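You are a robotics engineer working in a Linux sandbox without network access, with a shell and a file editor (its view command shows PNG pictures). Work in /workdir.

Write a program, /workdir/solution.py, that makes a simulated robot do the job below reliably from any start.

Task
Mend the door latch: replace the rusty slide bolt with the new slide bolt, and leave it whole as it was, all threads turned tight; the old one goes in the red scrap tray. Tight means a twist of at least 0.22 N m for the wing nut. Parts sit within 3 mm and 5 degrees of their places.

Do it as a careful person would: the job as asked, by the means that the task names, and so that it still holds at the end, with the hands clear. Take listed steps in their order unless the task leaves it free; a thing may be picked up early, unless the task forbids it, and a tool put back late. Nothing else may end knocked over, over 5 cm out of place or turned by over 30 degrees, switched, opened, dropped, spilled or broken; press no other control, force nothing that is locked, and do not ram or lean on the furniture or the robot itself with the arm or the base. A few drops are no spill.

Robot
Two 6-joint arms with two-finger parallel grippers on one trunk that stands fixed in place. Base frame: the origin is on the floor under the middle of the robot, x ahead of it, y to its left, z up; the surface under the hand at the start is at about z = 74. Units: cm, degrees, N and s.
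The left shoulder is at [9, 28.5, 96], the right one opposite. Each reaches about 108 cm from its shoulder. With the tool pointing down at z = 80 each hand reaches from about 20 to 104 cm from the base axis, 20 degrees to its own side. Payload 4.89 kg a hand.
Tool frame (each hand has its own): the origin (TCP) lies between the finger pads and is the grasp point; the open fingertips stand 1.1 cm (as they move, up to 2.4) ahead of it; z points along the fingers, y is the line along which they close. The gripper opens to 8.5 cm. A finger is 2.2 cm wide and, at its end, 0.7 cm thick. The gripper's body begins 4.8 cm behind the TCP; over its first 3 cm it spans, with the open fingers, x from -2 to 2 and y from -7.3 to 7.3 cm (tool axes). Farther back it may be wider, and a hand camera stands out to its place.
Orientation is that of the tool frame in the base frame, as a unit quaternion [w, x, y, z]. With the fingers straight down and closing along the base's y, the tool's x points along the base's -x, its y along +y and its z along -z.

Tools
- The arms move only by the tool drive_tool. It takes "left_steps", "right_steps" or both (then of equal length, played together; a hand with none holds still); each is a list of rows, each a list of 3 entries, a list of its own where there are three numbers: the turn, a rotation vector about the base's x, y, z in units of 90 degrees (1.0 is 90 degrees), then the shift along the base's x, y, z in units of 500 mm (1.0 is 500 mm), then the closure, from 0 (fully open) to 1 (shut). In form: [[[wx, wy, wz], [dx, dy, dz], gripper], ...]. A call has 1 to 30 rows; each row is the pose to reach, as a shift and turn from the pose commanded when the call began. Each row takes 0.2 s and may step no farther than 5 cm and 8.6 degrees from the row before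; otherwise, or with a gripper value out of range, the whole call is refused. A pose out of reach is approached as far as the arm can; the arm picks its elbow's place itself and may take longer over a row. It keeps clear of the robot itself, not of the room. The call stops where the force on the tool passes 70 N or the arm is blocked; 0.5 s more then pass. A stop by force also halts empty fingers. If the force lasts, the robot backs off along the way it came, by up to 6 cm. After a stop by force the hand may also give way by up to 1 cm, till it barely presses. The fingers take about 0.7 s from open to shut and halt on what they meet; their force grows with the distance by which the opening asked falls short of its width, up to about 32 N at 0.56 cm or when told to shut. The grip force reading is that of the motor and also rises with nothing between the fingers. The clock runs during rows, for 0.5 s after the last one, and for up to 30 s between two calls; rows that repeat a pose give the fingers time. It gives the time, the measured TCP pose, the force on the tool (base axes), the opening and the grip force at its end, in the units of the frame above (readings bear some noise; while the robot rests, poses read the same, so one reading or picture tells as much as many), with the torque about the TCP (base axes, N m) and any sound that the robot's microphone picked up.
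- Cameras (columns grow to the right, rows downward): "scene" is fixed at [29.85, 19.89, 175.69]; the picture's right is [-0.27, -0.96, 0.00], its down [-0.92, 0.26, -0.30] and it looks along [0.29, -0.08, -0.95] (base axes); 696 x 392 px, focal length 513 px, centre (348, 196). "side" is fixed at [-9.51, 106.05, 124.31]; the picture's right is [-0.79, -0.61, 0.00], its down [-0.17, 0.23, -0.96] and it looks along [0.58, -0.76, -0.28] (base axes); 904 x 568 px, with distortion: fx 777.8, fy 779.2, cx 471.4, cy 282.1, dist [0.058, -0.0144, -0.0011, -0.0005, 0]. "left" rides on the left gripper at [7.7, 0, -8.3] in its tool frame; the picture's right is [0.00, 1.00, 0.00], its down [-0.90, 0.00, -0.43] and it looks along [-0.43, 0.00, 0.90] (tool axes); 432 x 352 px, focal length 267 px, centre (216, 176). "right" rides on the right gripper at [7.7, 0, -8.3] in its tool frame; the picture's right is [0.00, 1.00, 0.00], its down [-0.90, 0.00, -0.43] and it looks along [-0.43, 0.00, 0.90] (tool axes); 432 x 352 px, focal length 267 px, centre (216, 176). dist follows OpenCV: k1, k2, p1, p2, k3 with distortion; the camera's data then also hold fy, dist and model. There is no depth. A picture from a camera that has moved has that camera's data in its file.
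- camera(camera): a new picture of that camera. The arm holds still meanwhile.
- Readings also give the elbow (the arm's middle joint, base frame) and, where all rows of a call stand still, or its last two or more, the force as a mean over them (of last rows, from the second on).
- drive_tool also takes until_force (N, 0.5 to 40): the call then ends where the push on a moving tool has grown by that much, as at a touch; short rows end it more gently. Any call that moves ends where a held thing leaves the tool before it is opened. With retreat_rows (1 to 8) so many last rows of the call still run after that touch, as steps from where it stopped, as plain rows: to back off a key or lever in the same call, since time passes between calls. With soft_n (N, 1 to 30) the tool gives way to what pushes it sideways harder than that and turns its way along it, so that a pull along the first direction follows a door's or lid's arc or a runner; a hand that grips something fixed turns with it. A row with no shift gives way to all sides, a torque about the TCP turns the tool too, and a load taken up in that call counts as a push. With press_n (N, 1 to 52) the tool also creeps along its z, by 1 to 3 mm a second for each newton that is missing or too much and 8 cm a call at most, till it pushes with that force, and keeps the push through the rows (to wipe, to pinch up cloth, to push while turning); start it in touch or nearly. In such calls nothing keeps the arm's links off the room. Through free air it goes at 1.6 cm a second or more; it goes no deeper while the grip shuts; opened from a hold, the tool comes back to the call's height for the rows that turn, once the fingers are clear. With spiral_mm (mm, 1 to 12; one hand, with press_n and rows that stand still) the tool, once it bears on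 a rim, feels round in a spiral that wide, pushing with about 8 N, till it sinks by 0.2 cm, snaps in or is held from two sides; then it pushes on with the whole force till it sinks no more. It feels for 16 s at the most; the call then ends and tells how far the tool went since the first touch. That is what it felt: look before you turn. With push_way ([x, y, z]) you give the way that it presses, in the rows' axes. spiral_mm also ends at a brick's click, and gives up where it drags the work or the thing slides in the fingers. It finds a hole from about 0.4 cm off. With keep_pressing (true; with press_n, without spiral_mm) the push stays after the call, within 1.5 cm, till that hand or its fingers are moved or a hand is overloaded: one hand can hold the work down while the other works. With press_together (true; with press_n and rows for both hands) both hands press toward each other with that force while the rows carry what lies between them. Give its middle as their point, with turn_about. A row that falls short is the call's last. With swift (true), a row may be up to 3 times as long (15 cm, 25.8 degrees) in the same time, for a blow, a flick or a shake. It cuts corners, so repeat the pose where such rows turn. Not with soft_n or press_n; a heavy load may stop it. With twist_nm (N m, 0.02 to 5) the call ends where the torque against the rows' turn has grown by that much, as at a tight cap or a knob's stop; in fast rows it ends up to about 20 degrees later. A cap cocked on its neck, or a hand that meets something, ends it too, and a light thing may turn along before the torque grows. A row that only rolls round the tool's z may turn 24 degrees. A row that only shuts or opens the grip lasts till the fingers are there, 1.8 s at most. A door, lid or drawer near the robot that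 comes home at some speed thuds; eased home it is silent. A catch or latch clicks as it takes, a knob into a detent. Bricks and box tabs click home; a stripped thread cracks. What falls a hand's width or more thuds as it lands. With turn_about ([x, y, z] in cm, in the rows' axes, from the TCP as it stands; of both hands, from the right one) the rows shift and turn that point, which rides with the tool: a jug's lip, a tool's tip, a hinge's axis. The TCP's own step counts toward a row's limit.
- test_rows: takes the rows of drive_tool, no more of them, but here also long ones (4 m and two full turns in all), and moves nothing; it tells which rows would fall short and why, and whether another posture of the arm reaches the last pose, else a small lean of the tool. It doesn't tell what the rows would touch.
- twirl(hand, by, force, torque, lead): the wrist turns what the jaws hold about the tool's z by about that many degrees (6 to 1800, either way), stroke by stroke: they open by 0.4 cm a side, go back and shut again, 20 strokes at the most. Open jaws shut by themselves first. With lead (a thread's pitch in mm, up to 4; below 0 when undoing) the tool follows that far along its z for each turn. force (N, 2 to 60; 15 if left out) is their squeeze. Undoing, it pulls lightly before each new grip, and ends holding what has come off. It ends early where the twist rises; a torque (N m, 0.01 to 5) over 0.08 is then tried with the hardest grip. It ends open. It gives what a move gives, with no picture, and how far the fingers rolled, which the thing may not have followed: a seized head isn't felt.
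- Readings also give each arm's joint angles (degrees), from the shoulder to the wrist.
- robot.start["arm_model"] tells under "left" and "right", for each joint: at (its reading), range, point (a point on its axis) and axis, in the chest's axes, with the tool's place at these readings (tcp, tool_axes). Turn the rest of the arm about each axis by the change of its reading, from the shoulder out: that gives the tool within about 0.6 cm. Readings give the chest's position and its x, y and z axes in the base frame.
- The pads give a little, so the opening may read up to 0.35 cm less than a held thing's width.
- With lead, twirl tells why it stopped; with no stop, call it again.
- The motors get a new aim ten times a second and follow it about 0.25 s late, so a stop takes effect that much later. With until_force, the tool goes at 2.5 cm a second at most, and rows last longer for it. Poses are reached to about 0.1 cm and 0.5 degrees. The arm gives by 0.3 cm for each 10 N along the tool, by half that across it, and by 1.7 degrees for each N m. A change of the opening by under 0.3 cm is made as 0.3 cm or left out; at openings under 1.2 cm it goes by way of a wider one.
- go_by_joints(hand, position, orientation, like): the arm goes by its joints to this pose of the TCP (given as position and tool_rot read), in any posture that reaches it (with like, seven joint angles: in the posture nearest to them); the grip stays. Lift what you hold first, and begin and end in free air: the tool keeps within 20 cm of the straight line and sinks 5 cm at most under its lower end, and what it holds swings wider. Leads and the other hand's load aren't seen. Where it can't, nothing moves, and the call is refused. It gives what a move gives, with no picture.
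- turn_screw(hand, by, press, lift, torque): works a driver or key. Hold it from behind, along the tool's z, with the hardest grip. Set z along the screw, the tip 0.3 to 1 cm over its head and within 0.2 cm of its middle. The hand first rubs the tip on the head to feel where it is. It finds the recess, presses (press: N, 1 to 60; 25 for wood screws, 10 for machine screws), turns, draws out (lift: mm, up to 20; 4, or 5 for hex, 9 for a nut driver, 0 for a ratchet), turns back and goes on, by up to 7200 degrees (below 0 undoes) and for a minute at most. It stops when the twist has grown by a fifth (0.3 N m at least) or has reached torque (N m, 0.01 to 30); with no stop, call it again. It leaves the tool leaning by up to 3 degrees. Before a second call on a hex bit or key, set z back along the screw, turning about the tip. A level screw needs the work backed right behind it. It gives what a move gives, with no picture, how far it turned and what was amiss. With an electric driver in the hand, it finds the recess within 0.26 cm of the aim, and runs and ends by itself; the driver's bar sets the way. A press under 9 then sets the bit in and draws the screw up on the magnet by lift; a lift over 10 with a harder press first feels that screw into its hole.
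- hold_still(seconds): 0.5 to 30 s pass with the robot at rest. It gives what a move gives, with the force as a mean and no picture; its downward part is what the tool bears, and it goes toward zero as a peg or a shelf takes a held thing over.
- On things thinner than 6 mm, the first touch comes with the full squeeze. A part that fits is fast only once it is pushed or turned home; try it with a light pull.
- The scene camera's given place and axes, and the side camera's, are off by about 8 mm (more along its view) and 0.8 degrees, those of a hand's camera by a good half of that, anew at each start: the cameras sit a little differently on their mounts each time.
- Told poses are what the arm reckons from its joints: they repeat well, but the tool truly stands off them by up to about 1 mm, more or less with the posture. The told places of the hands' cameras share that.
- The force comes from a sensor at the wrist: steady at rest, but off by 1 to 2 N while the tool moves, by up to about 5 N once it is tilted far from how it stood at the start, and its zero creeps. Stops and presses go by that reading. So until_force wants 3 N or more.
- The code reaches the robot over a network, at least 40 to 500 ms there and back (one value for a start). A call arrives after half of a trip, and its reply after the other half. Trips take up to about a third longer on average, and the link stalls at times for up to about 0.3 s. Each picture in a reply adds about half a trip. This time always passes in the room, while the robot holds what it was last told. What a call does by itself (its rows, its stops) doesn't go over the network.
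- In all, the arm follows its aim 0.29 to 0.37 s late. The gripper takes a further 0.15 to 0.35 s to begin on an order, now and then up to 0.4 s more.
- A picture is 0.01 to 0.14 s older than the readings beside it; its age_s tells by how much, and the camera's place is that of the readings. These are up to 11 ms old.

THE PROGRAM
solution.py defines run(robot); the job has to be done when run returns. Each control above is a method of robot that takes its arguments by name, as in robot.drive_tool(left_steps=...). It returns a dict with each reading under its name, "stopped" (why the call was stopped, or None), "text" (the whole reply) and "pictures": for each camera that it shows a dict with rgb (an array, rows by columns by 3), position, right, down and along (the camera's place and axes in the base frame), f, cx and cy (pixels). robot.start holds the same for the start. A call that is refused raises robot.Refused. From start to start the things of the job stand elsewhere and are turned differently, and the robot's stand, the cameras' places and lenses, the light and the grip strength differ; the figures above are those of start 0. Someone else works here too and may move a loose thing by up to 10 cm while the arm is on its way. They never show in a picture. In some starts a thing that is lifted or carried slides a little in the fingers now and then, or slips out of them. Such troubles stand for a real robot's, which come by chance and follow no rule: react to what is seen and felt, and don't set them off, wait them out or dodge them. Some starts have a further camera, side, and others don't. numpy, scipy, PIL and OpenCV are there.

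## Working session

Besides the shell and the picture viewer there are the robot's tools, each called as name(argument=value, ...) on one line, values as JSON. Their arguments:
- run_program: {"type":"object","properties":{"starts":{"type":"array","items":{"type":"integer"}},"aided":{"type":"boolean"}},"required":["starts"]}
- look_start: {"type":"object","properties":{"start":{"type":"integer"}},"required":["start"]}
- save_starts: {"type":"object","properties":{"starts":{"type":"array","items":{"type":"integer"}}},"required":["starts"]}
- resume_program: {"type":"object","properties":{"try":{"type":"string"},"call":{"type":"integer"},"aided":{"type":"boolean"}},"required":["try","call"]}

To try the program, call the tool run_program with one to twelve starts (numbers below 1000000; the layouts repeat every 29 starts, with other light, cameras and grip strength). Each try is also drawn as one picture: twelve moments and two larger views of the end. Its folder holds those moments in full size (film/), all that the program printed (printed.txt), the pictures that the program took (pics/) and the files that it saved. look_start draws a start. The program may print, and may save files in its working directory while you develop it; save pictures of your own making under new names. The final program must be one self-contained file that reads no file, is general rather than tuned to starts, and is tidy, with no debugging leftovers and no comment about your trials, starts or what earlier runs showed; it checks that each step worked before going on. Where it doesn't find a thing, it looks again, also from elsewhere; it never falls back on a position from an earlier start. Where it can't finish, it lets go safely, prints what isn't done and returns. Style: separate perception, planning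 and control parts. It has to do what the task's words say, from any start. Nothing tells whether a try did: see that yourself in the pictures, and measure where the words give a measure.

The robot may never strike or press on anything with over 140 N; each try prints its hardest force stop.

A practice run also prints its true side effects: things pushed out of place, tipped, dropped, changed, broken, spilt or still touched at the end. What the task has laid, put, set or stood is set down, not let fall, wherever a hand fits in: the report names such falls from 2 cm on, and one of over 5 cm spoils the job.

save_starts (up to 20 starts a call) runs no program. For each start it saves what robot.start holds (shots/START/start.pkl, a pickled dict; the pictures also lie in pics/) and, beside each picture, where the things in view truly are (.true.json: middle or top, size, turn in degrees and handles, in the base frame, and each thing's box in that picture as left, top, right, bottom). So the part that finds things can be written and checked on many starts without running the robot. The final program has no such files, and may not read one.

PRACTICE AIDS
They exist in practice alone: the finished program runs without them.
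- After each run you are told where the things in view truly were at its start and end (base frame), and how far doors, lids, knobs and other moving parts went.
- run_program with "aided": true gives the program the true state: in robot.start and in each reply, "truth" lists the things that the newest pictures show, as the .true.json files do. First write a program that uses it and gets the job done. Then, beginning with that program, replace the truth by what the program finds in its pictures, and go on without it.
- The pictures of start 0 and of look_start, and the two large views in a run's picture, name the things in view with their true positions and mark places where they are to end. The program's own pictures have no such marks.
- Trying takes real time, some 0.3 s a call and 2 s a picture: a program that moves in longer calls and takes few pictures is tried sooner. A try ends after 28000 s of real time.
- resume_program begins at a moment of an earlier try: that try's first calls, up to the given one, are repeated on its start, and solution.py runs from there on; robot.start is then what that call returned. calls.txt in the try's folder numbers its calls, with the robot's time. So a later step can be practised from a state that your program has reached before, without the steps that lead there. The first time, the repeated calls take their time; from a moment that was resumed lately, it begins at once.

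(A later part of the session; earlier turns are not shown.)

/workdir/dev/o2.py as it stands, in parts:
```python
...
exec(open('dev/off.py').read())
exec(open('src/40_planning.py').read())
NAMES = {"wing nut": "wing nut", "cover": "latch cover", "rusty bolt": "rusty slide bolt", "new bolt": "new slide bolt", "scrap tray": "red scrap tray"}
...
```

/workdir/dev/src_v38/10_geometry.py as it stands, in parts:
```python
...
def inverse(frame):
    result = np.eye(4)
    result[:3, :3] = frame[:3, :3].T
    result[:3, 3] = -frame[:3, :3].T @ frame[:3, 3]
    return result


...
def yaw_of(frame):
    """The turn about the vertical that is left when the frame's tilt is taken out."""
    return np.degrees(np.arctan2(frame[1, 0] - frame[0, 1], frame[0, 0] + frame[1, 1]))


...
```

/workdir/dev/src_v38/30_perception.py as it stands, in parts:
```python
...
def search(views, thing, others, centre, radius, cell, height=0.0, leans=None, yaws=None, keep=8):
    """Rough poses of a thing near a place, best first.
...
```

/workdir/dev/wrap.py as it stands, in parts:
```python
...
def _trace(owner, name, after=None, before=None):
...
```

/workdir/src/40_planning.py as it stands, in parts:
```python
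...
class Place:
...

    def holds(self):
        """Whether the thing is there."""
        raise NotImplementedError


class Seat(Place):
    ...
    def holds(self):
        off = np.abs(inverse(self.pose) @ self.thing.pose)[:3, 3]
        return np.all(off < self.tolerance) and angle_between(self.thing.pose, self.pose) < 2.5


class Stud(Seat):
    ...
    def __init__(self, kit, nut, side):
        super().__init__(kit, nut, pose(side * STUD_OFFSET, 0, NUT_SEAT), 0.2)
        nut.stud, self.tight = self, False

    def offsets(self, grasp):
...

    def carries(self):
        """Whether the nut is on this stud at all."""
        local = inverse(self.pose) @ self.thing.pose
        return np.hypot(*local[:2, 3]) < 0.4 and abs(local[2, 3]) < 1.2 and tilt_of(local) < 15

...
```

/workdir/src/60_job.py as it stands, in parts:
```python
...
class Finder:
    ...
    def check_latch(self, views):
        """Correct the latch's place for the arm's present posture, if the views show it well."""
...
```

```bash
cd /workdir; for s in 719 725; do f=runs/040_start$s/log.txt; echo "======== $s"; a=$(grep -n "=== wing nut Stud done" $f | head -1 | cut -d: -f1); b=$(grep -n "=== wing nut Stud done" $f | tail -1 | cut -d: -f1); sed -n "${a},${b}p" $f | grep -vE "pic |fits |grip_again" | cut -c1-175 | sed 's/stopped in row/STOP/'; done
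```

```text
======== 719
[426 955] bring === wing nut Stud done cpu 3.9
[429 960]      l move<travel 9  (47.50 -13.96 87.96 y-26.8 t0.2) w8.51 F [ 0.6 -0.2  0.1] M [0.04 0.1  0.  ]  
[432 964]      l move<travel 11  (47.53 -13.95 87.96 y48.7 t0.3) w8.51 F [ 0.6 -0.5  0.1] M [ 0.07  0.08 -0.01]  
[433 964] recognise wing nut (47.51 -14.00 74.00 y48.3 t0.0) cpu 0.1
[433 964] locate wing nut (47.51 -14.00 74.00 y48.3 t0.0) err [ 0.01  0.   -0.04] yaw 0.3 truetilt 0.0 cpu 0.2
[435 964] plan Stud wing nut -> ('left', '(0.00 0.00 2.72 y-90.0 t0.0)', 1.67, '(-4.40 0.00 4.50 y-143.0 t0.0)') cpu 0.0
[436 970]      l move<travel 15  (47.55 -14.00 80.75 y-41.7 t0.3) w3.19 F [-0.1 -0.1  0.3] M [ 0.02 -0.03  0.  ]  
[438 973]      l move<pick 2  (47.56 -14.03 79.73 y-41.7 t0.3) w3.19 F [ 0.3 -0.1  0.5] M [ 0.01  0.03 -0.01]  
[439 976]      l feel<pick 8 {'until_force': 5} (47.55 -13.95 76.73 y-41.7 t0.3) w3.19 F [ 0.4 -0.4  0.5] M [ 0.07  0.06 -0.03]  
[440 978]      l set_opening<pick 3  (47.54 -13.95 76.73 y-41.7 t0.3) w1.67 F [ 0.4 -0.6  0.4] M [ 0.08  0.05 -0.02]  
[441 978] pick wing nut held (0.00 -0.01 -2.73 y89.8 t0.3) err [-0.05  0.03 -0.04] yaw 0.1 truetilt 0.0 cpu 0.1
[442 981]      l feel<carry 5 {'until_force': 14} (47.55 -13.93 79.16 y-41.7 t0.3) w1.67 F [ 0.3  0.  -0.6] M [ 0.    0.02 -0.01]  
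[443 988]      l move<carry 30  (65.16 0.05 84.21 y127.1 t0.4) w1.67 F [-0.2 -0.7 -0.2] M [ 0.09 -0.04 -0.01]  
[444 988] pose_in_hand wing nut 0.70 (65.16 0.08 81.51 y-134.3 t0.2) expected (65.15 0.07 81.48 y-143.1 t0.2) err [ 0.06  0.07 -0.03] yaw -0.3 truetilt 0.0 cpu 0.2
[445 991]      l move<put 3  (65.15 0.03 84.19 y118.4 t0.4) w1.65 F [ 0.1 -0.5  0. ] M [ 0.05  0.   -0.02]  
[446 996]      l feel<put 23 {'until_force': 3} (65.10 0.01 81.14 y118.4 t0.4) w1.56 F [-0.4 -0.1  1.3] M [-0.01  0.02 -0.01] STOP 18 (left hand): the force on the t
[447 1002]      l start<fasten 28 {'twist_nm': 0.3} (65.10 0.02 81.07 y-89.8 t0.6) w1.56 F [-2.5 -3.1  1.4] M [ 0.04 -0.02  0.03]  
[448 1004]      l feel<on_thread 7 {'until_force': 4} (65.10 0.02 81.06 y-89.8 t0.6) w1.56 F [-0.5 -0.9 -0.3] M [0.06 0.05 0.02] STOP 5 (left hand): the force on the
[449 1006]      l on_thread<start 1  (65.10 0.02 81.06 y-89.8 t0.6) w1.56 F [ 0.1 -0.2  0.2] M [0.04 0.02 0.  ]  
[449 1006] on_thread True h4.44 cpu 0.0
[449 1006] start True h4.44 cpu 0.0
[451 1014]      l turn<do_up 8 {'twist_nm': 0.2} (65.09 0.02 81.11 y-89.8 t0.2) w1.56 F [-0.3 -0.5  0.1] M [0.07 0.   0.05]  
[453 1022]      l turn<do_up 8 {'twist_nm': 0.2} (65.09 -0.05 81.05 y-89.8 t0.3) w1.56 F [ 0.3 -4.1  0.1] M [0.01 0.02 0.02]  
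[455 1030]      l turn<do_up 8 {'twist_nm': 0.2} (65.11 -0.05 80.99 y-90.1 t0.3) w1.56 F [-0.1 -4.   0.2] M [-0.17  0.02  0.03]  
[457 1037]      l turn<do_up 8 {'twist_nm': 0.2} (65.08 -0.02 80.92 y-89.8 t0.5) w1.56 F [-0.1 -3.9  0.3] M [-0.03 -0.03  0.01]  
[459 1045]      l turn<do_up 8 {'twist_nm': 0.2} (65.10 -0.05 80.85 y-90.2 t0.3) w1.56 F [-0.4 -3.8  0.2] M [0.05 0.01 0.02]  
[461 1053]      l turn<do_up 8 {'twist_nm': 0.2} (65.10 -0.05 80.78 y-89.8 t0.5) w1.56 F [-0.2 -4.1  0.4] M [0.02 0.01 0.02]  
[463 1061]      l turn<do_up 8 {'twist_nm': 0.2} (65.10 -0.03 80.69 y-90.2 t0.3) w1.56 F [-0.1 -3.6  0.5] M [0.02 0.02 0.03]  
[465 1069]      l turn<do_up 8 {'twist_nm': 0.2} (65.08 -0.05 80.67 y-90.0 t0.3) w1.56 F [ 0.2 -3.9  0.4] M [-0.01  0.05  0.01]  
[467 1077]      l turn<do_up 8 {'twist_nm': 0.2} (65.07 -0.07 80.63 y-89.9 t0.5) w1.56 F [-1.  -3.9  0.6] M [ 0.04 -0.01  0.01]  
[469 1088]      l turn<do_up 23 {'twist_nm': 0.2} (65.09 -0.05 80.57 y-89.9 t0.4) w1.56 F [ 0.2 -3.8  0.4] M [ 0.05 -0.03  0.03]  
[471 1099]      l turn<do_up 23 {'twist_nm': 0.2} (65.09 0.02 80.54 y-72.6 t0.3) w1.56 F [-0.3  0.   0.4] M [ 0.03  0.06 -0.15] STOP 22 (left hand): the torque grew 
[472 1101]      l turn<turn_in 1  (65.09 0.01 80.54 y-74.2 t0.2) w1.61 F [ 0.2 -0.6  0.2] M [-0.01  0.04  0.19]  
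[473 1102]      l turn<turn_in 1  (65.09 0.01 80.54 y-77.2 t0.2) w1.61 F [-0.1 -0.2  0.5] M [0.03 0.03 0.22]  
[474 1103]      l turn<turn_in 1  (65.09 0.01 80.54 y-80.2 t0.2) w1.61 F [ 0.  -0.6  0.1] M [0.05 0.05 0.27]  
[475 1105]      l turn<turn_in 1  (65.09 0.02 80.53 y-83.4 t0.2) w1.61 F [0.  0.  0.3] M [0.03 0.03 0.3 ]  
[476 1106]      l turn<turn_in 1  (65.09 0.03 80.53 y-86.1 t0.2) w1.61 F [ 0.8 -0.9  0.4] M [0.11 0.09 0.31]  
[477 1108]      l turn<turn_in 1  (65.09 0.03 80.53 y-89.2 t0.2) w1.61 F [-0.5  0.   0.9] M [-0.05 -0.09  0.34]  
[478 1109]      l turn<turn_in 1  (65.09 0.03 80.53 y-91.9 t0.2) w1.65 F [ 0.8 -0.7  0.4] M [0.1  0.16 0.4 ]  
[479 1110]      l turn<turn_in 1  (65.09 0.03 80.53 y-94.9 t0.2) w1.65 F [ 0.3 -0.6  0.1] M [ 0.01 -0.07  0.44]  
[481 1117]      l turn<turn_in 1  (65.11 0.01 80.45 y82.3 t0.3) w1.65 F [-1.2 -0.3  1.1] M [-0.04 -0.03  0.52]  
[482 1119]      l set_opening<tighten 3  (65.11 0.00 80.45 y81.8 t0.3) w1.65 F [-1.3  0.5  1.8] M [-0.07  0.07  0.27]  
[483 1120]      l turn<turn_in 1  (65.11 0.00 80.45 y79.3 t0.3) w1.65 F [-1.2  0.1  1.6] M [0.01 0.14 0.6 ]  
[484 1122]      l set_opening<tighten 3  (65.11 0.00 80.45 y78.9 t0.3) w1.65 F [ 1.5 -1.4 -0.1] M [ 0.09 -0.05  0.3 ]  
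[485 1124]      l turn<turn_in 1  (65.11 0.00 80.45 y76.5 t0.3) w1.65 F [-1.3 -0.2  0.6] M [-0.17 -0.13  0.62]  
[486 1125]      l set_opening<tighten 3  (65.11 0.00 80.45 y76.0 t0.3) w1.65 F [ 1.2 -1.7  0.4] M [ 0.18 -0.05  0.35]  
[487 1127]      l set_opening<tighten 3  (65.11 0.00 80.45 y75.9 t0.3) w1.65 F [-0.3 -0.6  0.8] M [0.24 0.13 0.39]  
[487 1127] tighten True h3.74 cpu 0.1
[487 1127] do_up True h3.74 cpu 0.3
[487 1127] put wing nut True (65.15 0.05 77.74 y-15.8 t0.0) cpu 0.6
[488 1129]      l set_opening<let_go 3  (65.11 0.00 80.45 y75.5 t0.3) w3.17 F [-0.4 -0.5  0.4] M [ 0.06 -0.07 -0.01]  
[489 1131]      l let_go<bring 3  (65.08 0.02 84.44 y75.5 t0.3) w3.17 F [-0.1 -0.4 -0.1] M [ 0.05 -0.02 -0.03]  
[492 1134]      l move<travel 2  (65.09 0.03 88.02 y75.5 t0.3) w3.17 F [ 0.5  0.  -0.1] M [-0.01  0.07 -0.04]  
[493 1135]      l move<travel 2  (65.21 0.04 87.94 y73.9 t0.2) w3.17 F [-0.1 -0.7  0. ] M [ 0.1  -0.01 -0.01]  
[494 1137]      l move<travel 3  (65.21 0.04 87.95 y59.2 t0.3) w8.51 F [-0.1 -0.4  0.1] M [ 0.05 -0.03 -0.02]  
[497 1142]      l move<travel 11  (65.13 -0.00 88.00 y-15.7 t0.3) w8.51 F [ 0.3 -0.3  0.2] M [ 0.07  0.04 -0.02]  
[498 1142] recognise wing nut (65.09 -0.03 77.72 y15.4 t0.0) cpu 2.3
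[501 1148]      l move<travel 7  (65.05 -0.06 88.01 y-59.7 t0.2) w8.51 F [ 0.3 -0.4  0. ] M [ 0.06  0.05 -0.01]  
[504 1153]      l move<travel 11  (65.05 -0.06 88.00 y15.3 t0.3) w8.51 F [ 0.6 -0.2  0.1] M [ 0.02  0.08 -0.02]  
[505 1153] recognise wing nut (65.08 0.00 77.72 y15.4 t0.0) cpu 2.2
[505 1153] locate wing nut (65.08 0.00 77.72 y15.4 t0.0) err [-0.02  0.   -0.02] yaw -0.6 truetilt 0.0 cpu 4.7
[505 1153] bring === wing nut Stud done cpu 5.6
======== 725
[405 708] bring === wing nut Stud done cpu 1.7
[408 711]      l move<travel 10  (47.53 -4.11 88.00 y-71.7 t0.2) w8.48 F [ 1.  -0.5 -0.2] M [0.04 0.12 0.  ]  
[411 714]      l move<travel 11  (47.54 -4.10 87.99 y3.1 t0.2) w8.48 F [0.6 0.  0.1] M [-0.02  0.06  0.02]  
[412 714] recognise wing nut (47.53 -4.12 74.00 y3.2 t0.0) cpu 0.1
[412 714] locate wing nut (47.53 -4.12 74.00 y3.2 t0.0) err [-0.07 -0.02 -0.04] yaw 0.2 truetilt 0.0 cpu 0.2
[414 714] plan Stud wing nut -> ('left', '(0.00 0.00 2.72 y-90.0 t0.0)', 1.67, '(-4.40 0.00 4.50 y-143.0 t0.0)') cpu 0.0
[415 718]      l move<travel 15  (47.53 -4.11 80.76 y-86.7 t0.2) w3.20 F [ 0.4 -0.3  0.3] M [0.01 0.05 0.02]  
[417 720]      l move<pick 2  (47.46 -4.15 79.72 y-86.7 t0.2) w3.20 F [ 0.5 -0.2  0.2] M [0.03 0.05 0.02]  
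[418 722]      l feel<pick 8 {'until_force': 5} (47.57 -4.14 76.67 y-86.2 t0.2) w3.20 F [0.4 0.1 0.6] M [-0.03  0.03  0.02]  
[419 724]      l set_opening<pick 3  (47.57 -4.14 76.67 y-86.2 t0.2) w1.68 F [ 0.7 -0.4  0.7] M [0.03 0.06 0.02]  
[420 724] pick wing nut held (0.00 -0.01 -2.67 y89.4 t0.2) err [-0.04 -0.04 -0.04] yaw 0.2 truetilt 0.0 cpu 0.1
[421 726]      l feel<carry 5 {'until_force': 14} (47.54 -4.15 79.07 y-86.2 t0.2) w1.68 F [ 0.6 -0.2 -0.5] M [-0.01  0.06  0.02]  
[422 732]      l move<carry 30  (62.17 7.64 82.76 y91.8 t0.4) w1.68 F [ 0.1 -0.1 -0.1] M [-0.02 -0.02  0.03]  
[423 734]      l move<carry 7  (65.08 9.99 84.07 y127.8 t0.5) w1.68 F [ 0.4 -0.4 -0.2] M [0.03 0.02 0.03]  
[424 734] pose_in_hand wing nut 0.73 (65.09 9.98 81.41 y-152.2 t0.3) expected (65.11 9.99 81.40 y-142.9 t0.3) err [-0.11 -0.02 -0.03] yaw 0.8 truetilt 0.0 cpu 0.1
[425 736]      l move<put 3  (65.01 9.94 84.06 y137.1 t0.4) w1.68 F [ 0.5  0.1 -0.2] M [-0.08  0.05  0.01]  
[426 740]      l feel<put 23 {'until_force': 3} (65.02 9.95 81.56 y137.1 t0.3) w1.68 F [ 0.4  0.6 -0.6] M [-0.01  0.11  0.01] STOP 16 (left hand): the force on the t
[427 741]      l move<put 2  (65.02 9.93 82.49 y137.0 t0.4) w1.68 F [ 0.9  0.4 -0.4] M [-0.1   0.09  0.02]  
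[428 741] pose_in_hand wing nut 0.77 (65.02 9.91 79.83 y-143.8 t0.3) expected (65.02 9.91 79.83 y-143.0 t0.3) err [-0.08  0.02 -0.01] yaw 0.2 truetilt 0.0 cpu 0.2
[429 742]      l move<put 2  (65.11 10.07 82.46 y137.9 t0.3) w1.68 F [ 0.4 -0.2 -0.5] M [0.   0.03 0.02]  
[430 744]      l feel<put 15 {'until_force': 3} (65.10 10.03 81.61 y137.8 t0.3) w1.68 F [-0.1 -0.6  0.4] M [0.02 0.08 0.02] STOP 7 (left hand): the force on the tool
[431 746]      l move<put 2  (65.12 10.04 82.53 y137.8 t0.3) w1.68 F [ 0.4  0.  -0.6] M [-0.07  0.03  0.02]  
[432 746] pose_in_hand wing nut 0.79 (65.12 10.03 79.88 y-143.1 t0.2) expected (65.12 10.03 79.87 y-143.1 t0.2) err [-0.08  0.03 -0.06] yaw -0.1 truetilt 0.0 cpu 0.2
[433 747]      l move<put 2  (64.99 10.06 82.56 y137.8 t0.3) w1.68 F [ 0.4 -0.1 -0.9] M [-0.04  0.04  0.02]  
[434 750]      l feel<put 15 {'until_force': 3} (64.93 10.05 81.08 y137.9 t0.3) w1.56 F [ 0.9 -0.5  1.1] M [0.02 0.11 0.01] STOP 10 (left hand): the force on the too
[435 756]      l start<fasten 30 {'twist_nm': 0.3} (65.04 9.83 81.03 y-90.2 t0.3) w1.56 F [ 2.4 -6.1  0.4] M [-0.08  0.01  0.03]  
[436 758]      l feel<on_thread 7 {'until_force': 4} (65.04 9.83 81.03 y-90.5 t0.3) w1.56 F [ 3.5 -2.7  0.1] M [-0.01  0.07  0.02] STOP 4 (left hand): the force on t
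[437 759]      l on_thread<start 1  (65.03 9.82 81.03 y-90.4 t0.2) w1.56 F [ 2.1 -6.   2. ] M [-0.21  0.09 -0.04]  
[437 759] on_thread True h4.44 cpu 0.0
[437 759] start True h4.44 cpu 0.0
[439 766]      l turn<do_up 8 {'twist_nm': 0.2} (65.04 9.94 81.09 y-89.8 t0.3) w1.56 F [ 1.  -0.2 -0.1] M [-0.01  0.04  0.07]  
[441 774]      l turn<do_up 8 {'twist_nm': 0.2} (65.05 9.96 81.04 y-89.6 t0.0) w1.56 F [ 0.3 -0.3 -0.2] M [0.05 0.03 0.04]  
[443 781]      l turn<do_up 8 {'twist_nm': 0.2} (65.06 9.95 81.01 y-89.8 t0.2) w1.56 F [ 0.1  0.  -0.3] M [-0.01  0.    0.04]  
[445 789]      l turn<do_up 8 {'twist_nm': 0.2} (65.02 9.97 80.93 y-89.8 t0.3) w1.56 F [ 0.8 -0.4  0.2] M [-0.02  0.    0.07]  
[447 796]      l turn<do_up 8 {'twist_nm': 0.2} (65.02 9.95 80.90 y-89.7 t0.1) w1.56 F [ 0.  -0.2  0.2] M [0.02 0.02 0.05]  
[449 803]      l turn<do_up 8 {'twist_nm': 0.2} (65.04 9.96 80.76 y-89.8 t0.2) w1.56 F [0.1 0.5 0.3] M [-0.1  -0.07  0.04]  
[451 810]      l turn<do_up 8 {'twist_nm': 0.2} (65.04 9.94 80.73 y-89.9 t0.2) w1.56 F [ 0.8 -0.2  0.4] M [-0.05  0.05  0.05]  
[453 817]      l turn<do_up 8 {'twist_nm': 0.2} (65.04 9.97 80.69 y-89.8 t0.2) w1.56 F [ 0.8 -0.1  0.1] M [-0.05  0.02  0.05]  
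[455 824]      l turn<do_up 8 {'twist_nm': 0.2} (65.02 9.94 80.61 y-89.9 t0.2) w1.56 F [0.6 0.1 0. ] M [-0.03  0.06  0.06]  
[457 834]      l turn<do_up 23 {'twist_nm': 0.2} (65.02 9.96 80.56 y-89.7 t0.1) w1.56 F [0.7 0.  0.4] M [-0.01  0.06  0.04]  
[459 844]      l turn<do_up 23 {'twist_nm': 0.2} (65.05 9.95 80.52 y-58.4 t0.1) w1.60 F [ 0.4 -0.4  0. ] M [ 0.05  0.05 -0.3 ] STOP 21 (left hand): the torque grew b
[460 845]      l turn<turn_in 1  (65.05 9.95 80.52 y-59.7 t0.1) w1.56 F [ 0.5  0.  -0.2] M [-0.04  0.04  0.13]  
[461 846]      l turn<turn_in 1  (65.04 9.95 80.52 y-62.5 t0.2) w1.60 F [-0.2 -0.4  0.3] M [ 0.01 -0.05  0.26]  
[462 847]      l turn<turn_in 1  (65.04 9.95 80.52 y-65.3 t0.2) w1.60 F [ 0.7 -0.7  0.2] M [0.03 0.05 0.36]  
[463 848]      l turn<turn_in 1  (65.04 9.95 80.52 y-68.5 t0.1) w1.60 F [-0.4 -0.4  0.9] M [0.07 0.09 0.34]  
[464 849]      l turn<turn_in 1  (65.04 9.95 80.52 y-71.7 t0.2) w1.63 F [-0.3  0.2  0.8] M [-0.01  0.05  0.3 ]  
[465 850]      l turn<turn_in 1  (65.04 9.95 80.52 y-74.5 t0.1) w1.63 F [-0.2 -0.4  0.1] M [ 0.01 -0.03  0.31]  
[466 851]      l turn<turn_in 1  (65.04 9.95 80.52 y-77.4 t0.2) w1.68 F [ 0.2 -0.1 -0.1] M [-0.01  0.01  0.24]  
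[467 852]      l turn<turn_in 1  (65.04 9.95 80.52 y-80.6 t0.1) w1.68 F [ 1.1 -0.4 -0.5] M [-0.04  0.03  0.23]  
[468 852]      l turn<turn_in 1  (65.04 9.95 80.52 y-83.7 t0.2) w1.68 F [ 0.1 -0.2  0. ] M [-0.01  0.    0.21]  
[469 853]      l turn<turn_in 1  (65.05 9.93 80.50 y-86.7 t0.1) w1.68 F [ 0.4 -0.1  0.2] M [-0.01  0.06  0.17]  
[470 854]      l turn<turn_in 1  (65.05 9.92 80.50 y-89.7 t0.1) w1.68 F [0.2 0.  0.1] M [0.01 0.06 0.11]  
[471 855]      l turn<turn_in 1  (65.05 9.92 80.50 y-92.9 t0.2) w1.68 F [-0.2 -0.2  0.5] M [ 0.   -0.03  0.1 ]  
[472 856]      l turn<turn_in 1  (65.04 9.92 80.50 y-96.0 t0.2) w1.68 F [ 0.  -0.2 -0.3] M [-0.01 -0.04  0.06]  
[472 856] tighten False h3.75 cpu 0.0
[474 862]      l turn<do_up 22 {'twist_nm': 0.2} (65.03 9.90 80.40 y68.9 t0.2) w1.60 F [ 0.4  0.1 -0.1] M [-0.04  0.04 -0.24] STOP 4 (left hand): the torque grew by 
[475 863]      l turn<turn_in 1  (65.03 9.90 80.40 y67.3 t0.2) w1.56 F [0.2 0.1 0.1] M [-0.01  0.04  0.16]  
[476 864]      l turn<turn_in 1  (65.03 9.90 80.40 y64.5 t0.2) w1.60 F [ 1.2 -0.3  0. ] M [0.01 0.06 0.3 ]  
[477 865]      l turn<turn_in 1  (65.04 9.92 80.40 y61.6 t0.1) w1.60 F [ 1.7 -0.1 -0.1] M [0.07 0.11 0.45]  
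[478 866]      l turn<turn_in 1  (65.04 9.92 80.40 y58.9 t0.1) w1.63 F [0.3 0.  0.1] M [-0.08 -0.03  0.51]  
[479 868]      l set_opening<tighten 3  (65.04 9.92 80.40 y58.4 t0.2) w1.63 F [ 1.4 -0.9 -0.1] M [ 0.   -0.1   0.27]  
[480 869]      l turn<turn_in 1  (65.04 9.92 80.40 y55.9 t0.1) w1.63 F [ 1.6 -1.1  0.1] M [0.1  0.01 0.51]  
[481 870]      l set_opening<tighten 3  (65.04 9.92 80.40 y55.4 t0.1) w1.63 F [-0.1  0.1  0.8] M [0.11 0.17 0.41]  
[482 871]      l set_opening<tighten 3  (65.04 9.93 80.39 y55.4 t0.1) w1.63 F [-0.3  0.2  0. ] M [-0.17 -0.02  0.33]  
[483 872]      l turn<turn_in 1  (65.04 9.93 80.39 y53.0 t0.1) w1.63 F [ 0.3 -0.6  0.3] M [-0.11 -0.05  0.6 ]  
[484 874]      l set_opening<tighten 3  (65.04 9.93 80.39 y52.6 t0.1) w1.63 F [ 1.2 -0.4  0. ] M [-0.18 -0.03  0.35]  
[485 875]      l set_opening<tighten 3  (65.04 9.93 80.39 y52.5 t0.1) w1.63 F [0.3 0.5 0.1] M [-0.31  0.    0.39]  
[486 876]      l turn<turn_in 1  (65.04 9.93 80.39 y50.2 t0.1) w1.63 F [-0.1  0.1  0.3] M [-0.28 -0.01  0.67]  
[487 877]      l set_opening<tighten 3  (65.04 9.93 80.39 y49.7 t0.1) w1.63 F [ 1.3  0.  -0.1] M [0.2  0.19 0.48]  
[488 879]      l set_opening<tighten 3  (65.04 9.93 80.39 y49.5 t0.1) w1.63 F [ 1.6 -0.4 -0.1] M [0.04 0.02 0.34]  
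[488 879] tighten True h3.74 cpu 0.0
[488 879] do_up True h3.74 cpu 0.4
[488 879] put wing nut True (65.05 9.98 77.74 y-42.0 t0.0) cpu 1.2
[489 881]      l set_opening<let_go 3  (65.04 9.93 80.39 y49.0 t0.1) w3.13 F [0.7 0.2 0. ] M [-0.09  0.08  0.  ]  
[490 882]      l let_go<bring 3  (65.05 9.95 84.36 y49.0 t0.1) w3.13 F [ 0.4  0.  -0.8] M [-0.03  0.03 -0.02]  
[493 883]      l move<travel 2  (65.03 9.94 87.96 y49.0 t0.1) w3.13 F [ 0.6  0.4 -0.7] M [-0.1   0.04  0.01]  
[494 884]      l move<travel 2  (65.02 9.94 87.97 y48.0 t0.1) w3.13 F [ 0.4  0.  -0.7] M [-0.04  0.03 -0.01]  
[495 887]      l move<travel 3  (65.09 9.96 87.97 y32.9 t0.1) w8.52 F [0.4 0.3 0.1] M [-0.08  0.04  0.  ]  
[498 890]      l move<travel 11  (65.09 9.96 87.98 y-42.2 t0.2) w8.52 F [ 0.   0.  -0.6] M [-0.04 -0.04  0.01]  
[499 890] recognise wing nut (65.03 9.94 77.72 y-11.0 t0.0) cpu 0.7
[502 894]      l move<travel 15  (64.99 9.91 87.97 y63.9 t0.1) w8.52 F [ 0.8  0.7 -0.6] M [-0.14  0.06  0.  ]  
[505 898]      l move<travel 11  (65.04 9.93 87.98 y-11.1 t0.1) w8.52 F [ 0.3  0.  -0.3] M [-0.03  0.02 -0.01]  
[506 898] recognise wing nut (65.04 9.96 77.72 y-11.2 t0.0) cpu 0.1
[506 898] locate wing nut (65.04 9.96 77.72 y-11.2 t0.0) err [-0.06 -0.04 -0.02] yaw -0.2 truetilt 0.0 cpu 1.0
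[506 898] bring === wing nut Stud done cpu 2.4
```

```bash
cd /workdir; python3 - <<'E'
import re,glob,numpy as np
sk=[]
for f in sorted(glob.glob('runs/0[1-4]*/log.txt')):
    if int(f[5:8])<15: continue
    prev=None
    for l in open(f):
        if 'pick wing nut' in l: prev='pick'
        m=re.search(r'pose_in_hand wing nut ([\d.]+) \(.*? y(\S+) t(\S+)\) expected \(.*? y(\S+) t',l)
        if m and prev=='pick':
            prev=None
            sk.append((round((float(m[2])-float(m[4])+180)%360-180,1),f[5:18]))
a=np.abs([s for s,_ in sk]); print(len(a), np.percentile(a,[50,80,90,95]), [(t,int((a>t).sum())) for t in (2,3,4,5,8)])
print([s for s in sk if abs(s[0])>2])
E
grep -n "def angle_between" -A4 src/10_geometry.py; grep -n "def yaw_of" -A4 src/10_geometry.py; sed -n '/def put(/,/def fasten/p' src/60_job.py
```

```text
171 [0.3  0.6  5.1  8.45] [(2, 19), (3, 19), (4, 19), (5, 18), (8, 10)]
[(22.3, '015_start10/l'), (-8.2, '019_start348/'), (5.1, '020_start359/'), (-12.5, '020_start363/'), (-5.8, '026_start416/'), (8.7, '026_start424/'), (-7.6, '026_start426/'), (10.7, '027_start435/'), (-7.7, '027_start439/'), (-7.1, '028_start447/'), (-7.1, '039_start725/'), (11.1, '040_start703/'), (-5.4, '040_start709/'), (-23.4, '040_start719/'), (8.8, '040_start719/'), (-4.9, '040_start723/'), (-23.3, '040_start725/'), (-9.3, '040_start725/'), (-5.8, '040_start726/')]
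58:def angle_between(a, b):
59-    return np.degrees(Rotation.from_matrix(a[:3, :3].T @ b[:3, :3]).magnitude())
60-
61-
62-def between(a, b, share):
37:def yaw_of(frame):
38-    """The turn about the vertical that is left when the frame's tilt is taken out."""
39-    return np.degrees(np.arctan2(frame[1, 0] - frame[0, 1], frame[0, 0] + frame[1, 1]))
40-
41-
    def put(self, place, grasp, offset):
        """Carry the held thing to a place and lower it in.  Tells whether it got there."""
        arm, thing, tray = self.hands.arm, place.thing, self.kit.tray
        self.carry(place, grasp, offset)
        for shift in place.shifts:
            view = arm.look()
            if place.exact:
                score, seen = pose_in_hand(view, thing, thing.pose)
                if score < LIKELY:
                    return False
                thing.pose, self.held = seen, inverse(arm.hand) @ seen
                self.finder.check_latch([view])
            elif place.anchor is tray and colour_share([view], tray, tray.pose) < 0.5:
                return False

            goal = nudged(place.anchor.pose @ offset, shift)
            hand = goal @ inverse(self.held)
            try:
                arm.move(raised(hand, arm.aim[2, 3] - hand[2, 3]))
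                touched = arm.feel(raised(hand, -1.5), 3, 0.2)
            finally:
                self.expect_in_hand(thing)
            if touched and thing.pose[2, 3] < goal[2, 3] + place.gap and self.fasten(place):
                self.held, place.set_down = None, True
                return True
            arm.move(raised(arm.aim, 0.9))
            self.expect_in_hand(thing)
        return False

    def fasten(self, place):
```

```bash
cd /workdir; python3 - <<'E'
p='src/40_planning.py'; s=open(p).read()
old='''    def holds(self):
        """Whether the thing is there."""
'''
assert old in s
s=s.replace(old,'''    def takes(self, grasp, held):
        """Whether the thing can go there as it now lies in the fingers."""
        return True

'''+old)
old="        nut.stud, self.tight = self, False\n"
assert old in s
s=s.replace(old,"        nut.stud, self.tight, self.refusals = self, False, 0\n")
old='''    def carries(self):
'''
assert s.count(old)==1
s=s.replace(old,'''    def takes(self, grasp, held):
        """A nut held askew, but not by its hub's flats, snaps round on the stud: grip it anew."""
        askew = 3.5 < abs(yaw_of(held @ grasp.hand)) < 18
        self.refusals += askew
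        return not askew or self.refusals > 2

'''+old)
open(p,'w').write(s)
p='src/60_job.py'; s=open(p).read()
old='''                thing.pose, self.held = seen, inverse(arm.hand) @ seen
                self.finder.check_latch([view])
'''
assert old in s
s=s.replace(old,'''                thing.pose, self.held = seen, inverse(arm.hand) @ seen
                if not place.takes(grasp, self.held):
                    return False
                self.finder.check_latch([view])
''')
open(p,'w').write(s)
E
cat > dev/takes.py <<'E'
_trace(Stud, "takes", lambda r, s, g, h: "%s skew %.1f" % (r, yaw_of(h @ g.hand)))
E
dev/mk.sh dev/takes.py
```

```text
1900 solution.py
```

run_program(starts=[726,725,703,709,719,723,416,424,426,435,439,447], aided=true)

```text
start 726: the program ran to its end; ended at 1006 s after 483 calls; force stops 0; side effects: none; picture: runs/041_start726/film.png
truly, at the start (base frame, cm): new slide bolt middle [73.1, 25.3, 76.0], turned -78.0 degrees; latch cover middle [74.5, -5.0, 78.7], turned -90.0 degrees; wing nut middle [70.1, -5.0, 78.8], turned -90.0 degrees; wing nut middle [78.9, -5.0, 78.8], turned -90.0 degrees; rusty slide bolt middle [74.5, -4.2, 78.6], turned -90.0 degrees; red scrap tray top [75.5, -32.5, 74.4], turned -90.0 degrees; red scrap tray middle [75.5, -32.5, 75.5], turned -90.0 degrees
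truly, at the end (base frame, cm): new slide bolt middle [74.6, -4.3, 78.6], turned -90.0 degrees; latch cover middle [74.5, -5.0, 78.7], turned -90.0 degrees; wing nut middle [70.1, -5.0, 78.8], turned -86.0 degrees; wing nut middle [78.9, -5.0, 78.8], turned -89.0 degrees; rusty slide bolt middle [75.3, -32.4, 76.4], turned 0.0 degrees; red scrap tray top [75.5, -32.5, 74.4], turned -90.0 degrees
cover: it slipped in the fingers
The latch is mended.
calls 483 clock 1005.4 pics 87

start 725: the program ran to its end; ended at 904 s after 493 calls; force stops 0; side effects: none; picture: runs/041_start725/film.png
truly, at the start (base frame, cm): new slide bolt middle [57.8, 30.5, 76.0], turned -159.0 degrees; latch cover middle [69.5, 10.0, 78.7], turned -90.0 degrees; wing nut middle [65.1, 10.0, 78.8], turned -90.0 degrees; wing nut middle [73.9, 10.0, 78.8], turned -90.0 degrees; rusty slide bolt middle [69.5, 10.8, 78.6], turned -90.0 degrees; red scrap tray top [70.5, -17.5, 74.4], turned -90.0 degrees; red scrap tray middle [70.5, -17.5, 75.5], turned -90.0 degrees; leaflet middle [92.7, 14.8, 87.3], turned -93.0 degrees
truly, at the end (base frame, cm): new slide bolt middle [69.5, 10.7, 78.6], turned -90.0 degrees; latch cover middle [69.5, 10.0, 78.7], turned -90.0 degrees; wing nut middle [65.1, 10.0, 78.8], turned -90.0 degrees; wing nut middle [73.9, 10.0, 78.8], turned 90.0 degrees; rusty slide bolt middle [70.7, -17.7, 76.4], turned 0.0 degrees; red scrap tray top [70.5, -17.5, 74.4], turned -90.0 degrees
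The latch is mended.
calls 493 clock 904.1 pics 88

start 703: the program ran to its end; ended at 1196 s after 666 calls; force stops 0; side effects: none; picture: runs/041_start703/film.png
truly, at the start (base frame, cm): new slide bolt middle [60.8, 23.2, 76.0], turned -167.0 degrees; latch cover middle [69.5, 5.0, 78.7], turned -90.0 degrees; wing nut middle [65.1, 5.0, 78.8], turned -90.0 degrees; wing nut middle [73.9, 5.0, 78.8], turned -90.0 degrees; rusty slide bolt middle [69.5, 5.8, 78.6], turned -90.0 degrees; red scrap tray top [70.5, -22.5, 74.4], turned -90.0 degrees; red scrap tray middle [70.5, -22.5, 75.5], turned -90.0 degrees
truly, at the end (base frame, cm): new slide bolt middle [69.5, 5.8, 78.6], turned -90.0 degrees; latch cover middle [69.5, 5.0, 78.7], turned -90.0 degrees; wing nut middle [65.1, 5.0, 78.8], turned 91.0 degrees; wing nut middle [73.9, 5.0, 78.8], turned 88.0 degrees; rusty slide bolt middle [70.8, -22.4, 76.4], turned 0.0 degrees; red scrap tray top [70.5, -22.5, 74.4], turned -90.0 degrees
rusty bolt: it slipped in the fingers
rusty bolt: it slipped in the fingers
rusty bolt: it slipped in the fingers
The latch is mended.
calls 666 clock 1196.2 pics 123

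start 709: the program ran to its end; ended at 1037 s after 487 calls; force stops 0; side effects: none; picture: runs/041_start709/film.png
truly, at the start (base frame, cm): new slide bolt middle [62.2, 26.6, 76.0], turned 144.0 degrees; latch cover middle [69.5, -5.0, 78.7], turned -90.0 degrees; wing nut middle [65.1, -5.0, 78.8], turned -90.0 degrees; wing nut middle [73.9, -5.0, 78.8], turned -90.0 degrees; rusty slide bolt middle [69.5, -4.2, 78.6], turned -90.0 degrees; red scrap tray top [70.5, -32.5, 74.4], turned -90.0 degrees; leaflet middle [92.0, 6.2, 87.3], turned -81.0 degrees; red scrap tray middle [70.5, -32.5, 75.5], turned -90.0 degrees
truly, at the end (base frame, cm): new slide bolt middle [69.5, -4.3, 78.6], turned -90.0 degrees; latch cover middle [69.5, -4.9, 78.7], turned -90.0 degrees; wing nut middle [65.1, -5.0, 78.8], turned 88.0 degrees; wing nut middle [73.9, -5.0, 78.8], turned 85.0 degrees; rusty slide bolt middle [70.4, -32.4, 76.4], turned 0.0 degrees; red scrap tray top [70.5, -32.5, 74.4], turned -90.0 degrees
The latch is mended.
calls 487 clock 1036.6 pics 86

start 719: the program ran to its end; ended at 1166 s after 515 calls; force stops 0; side effects: none; picture: runs/041_start719/film.png
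truly, at the start (base frame, cm): new slide bolt middle [54.0, 26.0, 76.0], turned 80.0 degrees; latch cover middle [69.5, 0.0, 78.7], turned -90.0 degrees; wing nut middle [65.1, 0.0, 78.8], turned -90.0 degrees; wing nut middle [73.9, 0.0, 78.8], turned -90.0 degrees; rusty slide bolt middle [69.5, 0.8, 78.6], turned -90.0 degrees; red scrap tray top [70.5, -27.5, 74.4], turned -90.0 degrees; red scrap tray middle [70.5, -27.5, 75.5], turned -90.0 degrees; leaflet middle [92.3, 8.3, 87.3], turned -86.0 degrees
truly, at the end (base frame, cm): new slide bolt middle [69.5, 0.6, 78.6], turned -90.0 degrees; latch cover middle [69.5, 0.0, 78.7], turned -90.0 degrees; wing nut middle [65.1, 0.0, 78.8], turned -91.0 degrees; wing nut middle [73.9, 0.0, 78.8], turned 87.0 degrees; rusty slide bolt middle [70.8, -27.4, 76.4], turned 0.0 degrees; red scrap tray top [70.5, -27.5, 74.4], turned -90.0 degrees
wing nut: it is no longer where it was
The latch is mended.
calls 515 clock 1165.8 pics 94

start 723: the program ran to its end; ended at 983 s after 509 calls; force stops 0; side effects: none; picture: runs/041_start723/film.png
truly, at the start (base frame, cm): new slide bolt middle [54.6, 16.6, 76.0], turned -159.0 degrees; latch cover middle [69.5, -5.0, 78.7], turned -90.0 degrees; wing nut middle [65.1, -5.0, 78.8], turned -90.0 degrees; wing nut middle [73.9, -5.0, 78.8], turned -90.0 degrees; rusty slide bolt middle [69.5, -4.2, 78.6], turned -90.0 degrees; red scrap tray top [70.5, -32.5, 74.4], turned -90.0 degrees; red scrap tray middle [70.5, -32.5, 75.5], turned -90.0 degrees
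truly, at the end (base frame, cm): new slide bolt middle [69.5, -4.4, 78.6], turned -90.0 degrees; latch cover middle [69.4, -5.0, 78.7], turned -90.0 degrees; wing nut middle [65.1, -5.0, 78.8], turned 92.0 degrees; wing nut middle [73.9, -5.0, 78.8], turned 91.0 degrees; rusty slide bolt middle [70.8, -32.3, 76.4], turned 0.0 degrees; red scrap tray top [70.5, -32.5, 74.4], turned -90.0 degrees
The latch is mended.
calls 509 clock 983.0 pics 92

start 416: the program ran to its end; ended at 1268 s after 627 calls; force stops 0; side effects: none; picture: runs/041_start416/film.png
truly, at the start (base frame, cm): new slide bolt middle [72.9, 17.5, 76.0], turned -8.0 degrees; latch cover middle [69.5, -5.0, 78.7], turned -90.0 degrees; wing nut middle [65.1, -5.0, 78.8], turned -90.0 degrees; wing nut middle [73.9, -5.0, 78.8], turned -90.0 degrees; rusty slide bolt middle [69.5, -4.2, 78.6], turned -90.0 degrees; red scrap tray top [70.5, -32.5, 74.4], turned -90.0 degrees; red scrap tray middle [70.5, -32.5, 75.5], turned -90.0 degrees; leaflet middle [96.7, -12.9, 87.3], turned -92.0 degrees
truly, at the end (base frame, cm): new slide bolt middle [69.5, -4.3, 78.6], turned -90.0 degrees; latch cover middle [69.5, -5.0, 78.7], turned -90.0 degrees; wing nut middle [65.1, -5.0, 78.8], turned 89.0 degrees; wing nut middle [73.9, -5.0, 78.8], turned 85.0 degrees; rusty slide bolt middle [70.7, -32.4, 76.4], turned 0.0 degrees; red scrap tray top [70.5, -32.5, 74.4], turned -90.0 degrees
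new bolt: it is no longer where it was
new bolt: it slipped in the fingers
The latch is mended.
calls 627 clock 1267.4 pics 116

start 424: the program ran to its end; ended at 1016 s after 528 calls; force stops 0; side effects: none; picture: runs/041_start424/film.png
truly, at the start (base frame, cm): new slide bolt middle [60.7, 35.3, 76.0], turned -175.0 degrees; latch cover middle [64.5, 5.0, 78.7], turned -90.0 degrees; wing nut middle [60.1, 5.0, 78.8], turned -90.0 degrees; wing nut middle [68.9, 5.0, 78.8], turned -90.0 degrees; rusty slide bolt middle [64.5, 5.8, 78.6], turned -90.0 degrees; red scrap tray top [65.5, -22.5, 74.4], turned -90.0 degrees; red scrap tray middle [65.5, -22.5, 75.5], turned -90.0 degrees; leaflet middle [87.8, 8.9, 87.3], turned -96.0 degrees
truly, at the end (base frame, cm): new slide bolt middle [64.5, 5.7, 78.6], turned -90.0 degrees; latch cover middle [64.5, 5.0, 78.7], turned -90.0 degrees; wing nut middle [60.1, 5.0, 78.8], turned 92.0 degrees; wing nut middle [68.9, 5.0, 78.8], turned 88.0 degrees; rusty slide bolt middle [65.6, -22.6, 76.4], turned 0.0 degrees; red scrap tray top [65.5, -22.5, 74.4], turned -90.0 degrees
The latch is mended.
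calls 528 clock 1016.0 pics 96

start 426: the program ran to its end; ended at 900 s after 496 calls; force stops 0; side effects: none; picture: runs/041_start426/film.png
truly, at the start (base frame, cm): new slide bolt middle [53.4, 28.0, 76.0], turned 31.0 degrees; latch cover middle [64.5, 5.0, 78.7], turned -90.0 degrees; wing nut middle [60.1, 5.0, 78.8], turned -90.0 degrees; wing nut middle [68.9, 5.0, 78.8], turned -90.0 degrees; rusty slide bolt middle [64.5, 5.8, 78.6], turned -90.0 degrees; red scrap tray top [65.5, -22.5, 74.4], turned -90.0 degrees; red scrap tray middle [65.5, -22.5, 75.5], turned -90.0 degrees
truly, at the end (base frame, cm): new slide bolt middle [64.6, 5.7, 78.6], turned -90.0 degrees; latch cover middle [64.4, 5.0, 78.7], turned -90.0 degrees; wing nut middle [60.1, 5.0, 78.8], turned -89.0 degrees; wing nut middle [68.9, 5.0, 78.8], turned -93.0 degrees; rusty slide bolt middle [65.7, -22.4, 76.4], turned 0.0 degrees; red scrap tray top [65.5, -22.5, 74.4], turned -90.0 degrees
wing nut: it slipped in the fingers
The latch is mended.
calls 496 clock 899.8 pics 89

start 435: the program ran to its end; ended at 926 s after 516 calls; force stops 0; side effects: none; picture: runs/041_start435/film.png
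truly, at the start (base frame, cm): new slide bolt middle [57.8, 30.5, 76.0], turned -159.0 degrees; latch cover middle [69.5, 10.0, 78.7], turned -90.0 degrees; wing nut middle [65.1, 10.0, 78.8], turned -90.0 degrees; wing nut middle [73.9, 10.0, 78.8], turned -90.0 degrees; rusty slide bolt middle [69.5, 10.8, 78.6], turned -90.0 degrees; red scrap tray top [70.5, -17.5, 74.4], turned -90.0 degrees; red scrap tray middle [70.5, -17.5, 75.5], turned -90.0 degrees
truly, at the end (base frame, cm): new slide bolt middle [69.5, 10.7, 78.6], turned -90.0 degrees; latch cover middle [69.5, 10.0, 78.7], turned -90.0 degrees; wing nut middle [65.1, 10.0, 78.8], turned -92.0 degrees; wing nut middle [73.9, 10.0, 78.8], turned -92.0 degrees; rusty slide bolt middle [70.4, -17.4, 76.4], turned -180.0 degrees; red scrap tray top [70.5, -17.5, 74.4], turned -90.0 degrees
wing nut: it slipped in the fingers
The latch is mended.
calls 516 clock 926.1 pics 92

start 439: the program ran to its end; ended at 899 s after 510 calls; force stops 0; side effects: none; picture: runs/041_start439/film.png
truly, at the start (base frame, cm): new slide bolt middle [48.4, 9.7, 76.0], turned 111.0 degrees; latch cover middle [69.5, -5.0, 78.7], turned -90.0 degrees; wing nut middle [65.1, -5.0, 78.8], turned -90.0 degrees; wing nut middle [73.9, -5.0, 78.8], turned -90.0 degrees; rusty slide bolt middle [69.5, -4.2, 78.6], turned -90.0 degrees; red scrap tray top [70.5, -32.5, 74.4], turned -90.0 degrees; red scrap tray middle [70.5, -32.5, 75.5], turned -90.0 degrees; leaflet middle [90.4, 2.5, 87.3], turned -90.0 degrees
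truly, at the end (base frame, cm): new slide bolt middle [69.6, -4.3, 78.6], turned -90.0 degrees; latch cover middle [69.5, -5.0, 78.7], turned -90.0 degrees; wing nut middle [65.1, -5.0, 78.8], turned 85.0 degrees; wing nut middle [73.9, -5.0, 78.8], turned 87.0 degrees; rusty slide bolt middle [70.3, -32.3, 76.4], turned 0.0 degrees; red scrap tray top [70.5, -32.5, 74.4], turned -90.0 degrees
wing nut: it is no longer where it was
The latch is mended.
calls 510 clock 898.6 pics 91

start 447: the program ran to its end; ended at 1074 s after 540 calls; force stops 0; side effects: none; picture: runs/041_start447/film.png
truly, at the start (base frame, cm): new slide bolt middle [47.7, 21.7, 76.0], turned -151.0 degrees; latch cover middle [64.5, 0.0, 78.7], turned -90.0 degrees; wing nut middle [60.1, 0.0, 78.8], turned -90.0 degrees; wing nut middle [68.9, 0.0, 78.8], turned -90.0 degrees; rusty slide bolt middle [64.5, 0.8, 78.6], turned -90.0 degrees; red scrap tray top [65.5, -27.5, 74.4], turned -90.0 degrees; red scrap tray middle [65.5, -27.5, 75.5], turned -90.0 degrees; leaflet middle [90.2, -6.4, 87.3], turned -89.0 degrees
truly, at the end (base frame, cm): new slide bolt middle [64.6, 0.8, 78.6], turned -90.0 degrees; latch cover middle [64.5, -0.1, 78.7], turned -90.0 degrees; wing nut middle [60.1, 0.0, 78.8], turned -91.0 degrees; wing nut middle [68.9, 0.0, 78.8], turned 90.0 degrees; rusty slide bolt middle [65.7, -27.4, 76.4], turned -180.0 degrees; red scrap tray top [65.5, -27.5, 74.4], turned -90.0 degrees; red scrap tray middle [65.5, -27.5, 75.5], turned -90.0 degrees
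The latch is mended.
calls 540 clock 1073.6 pics 95
```

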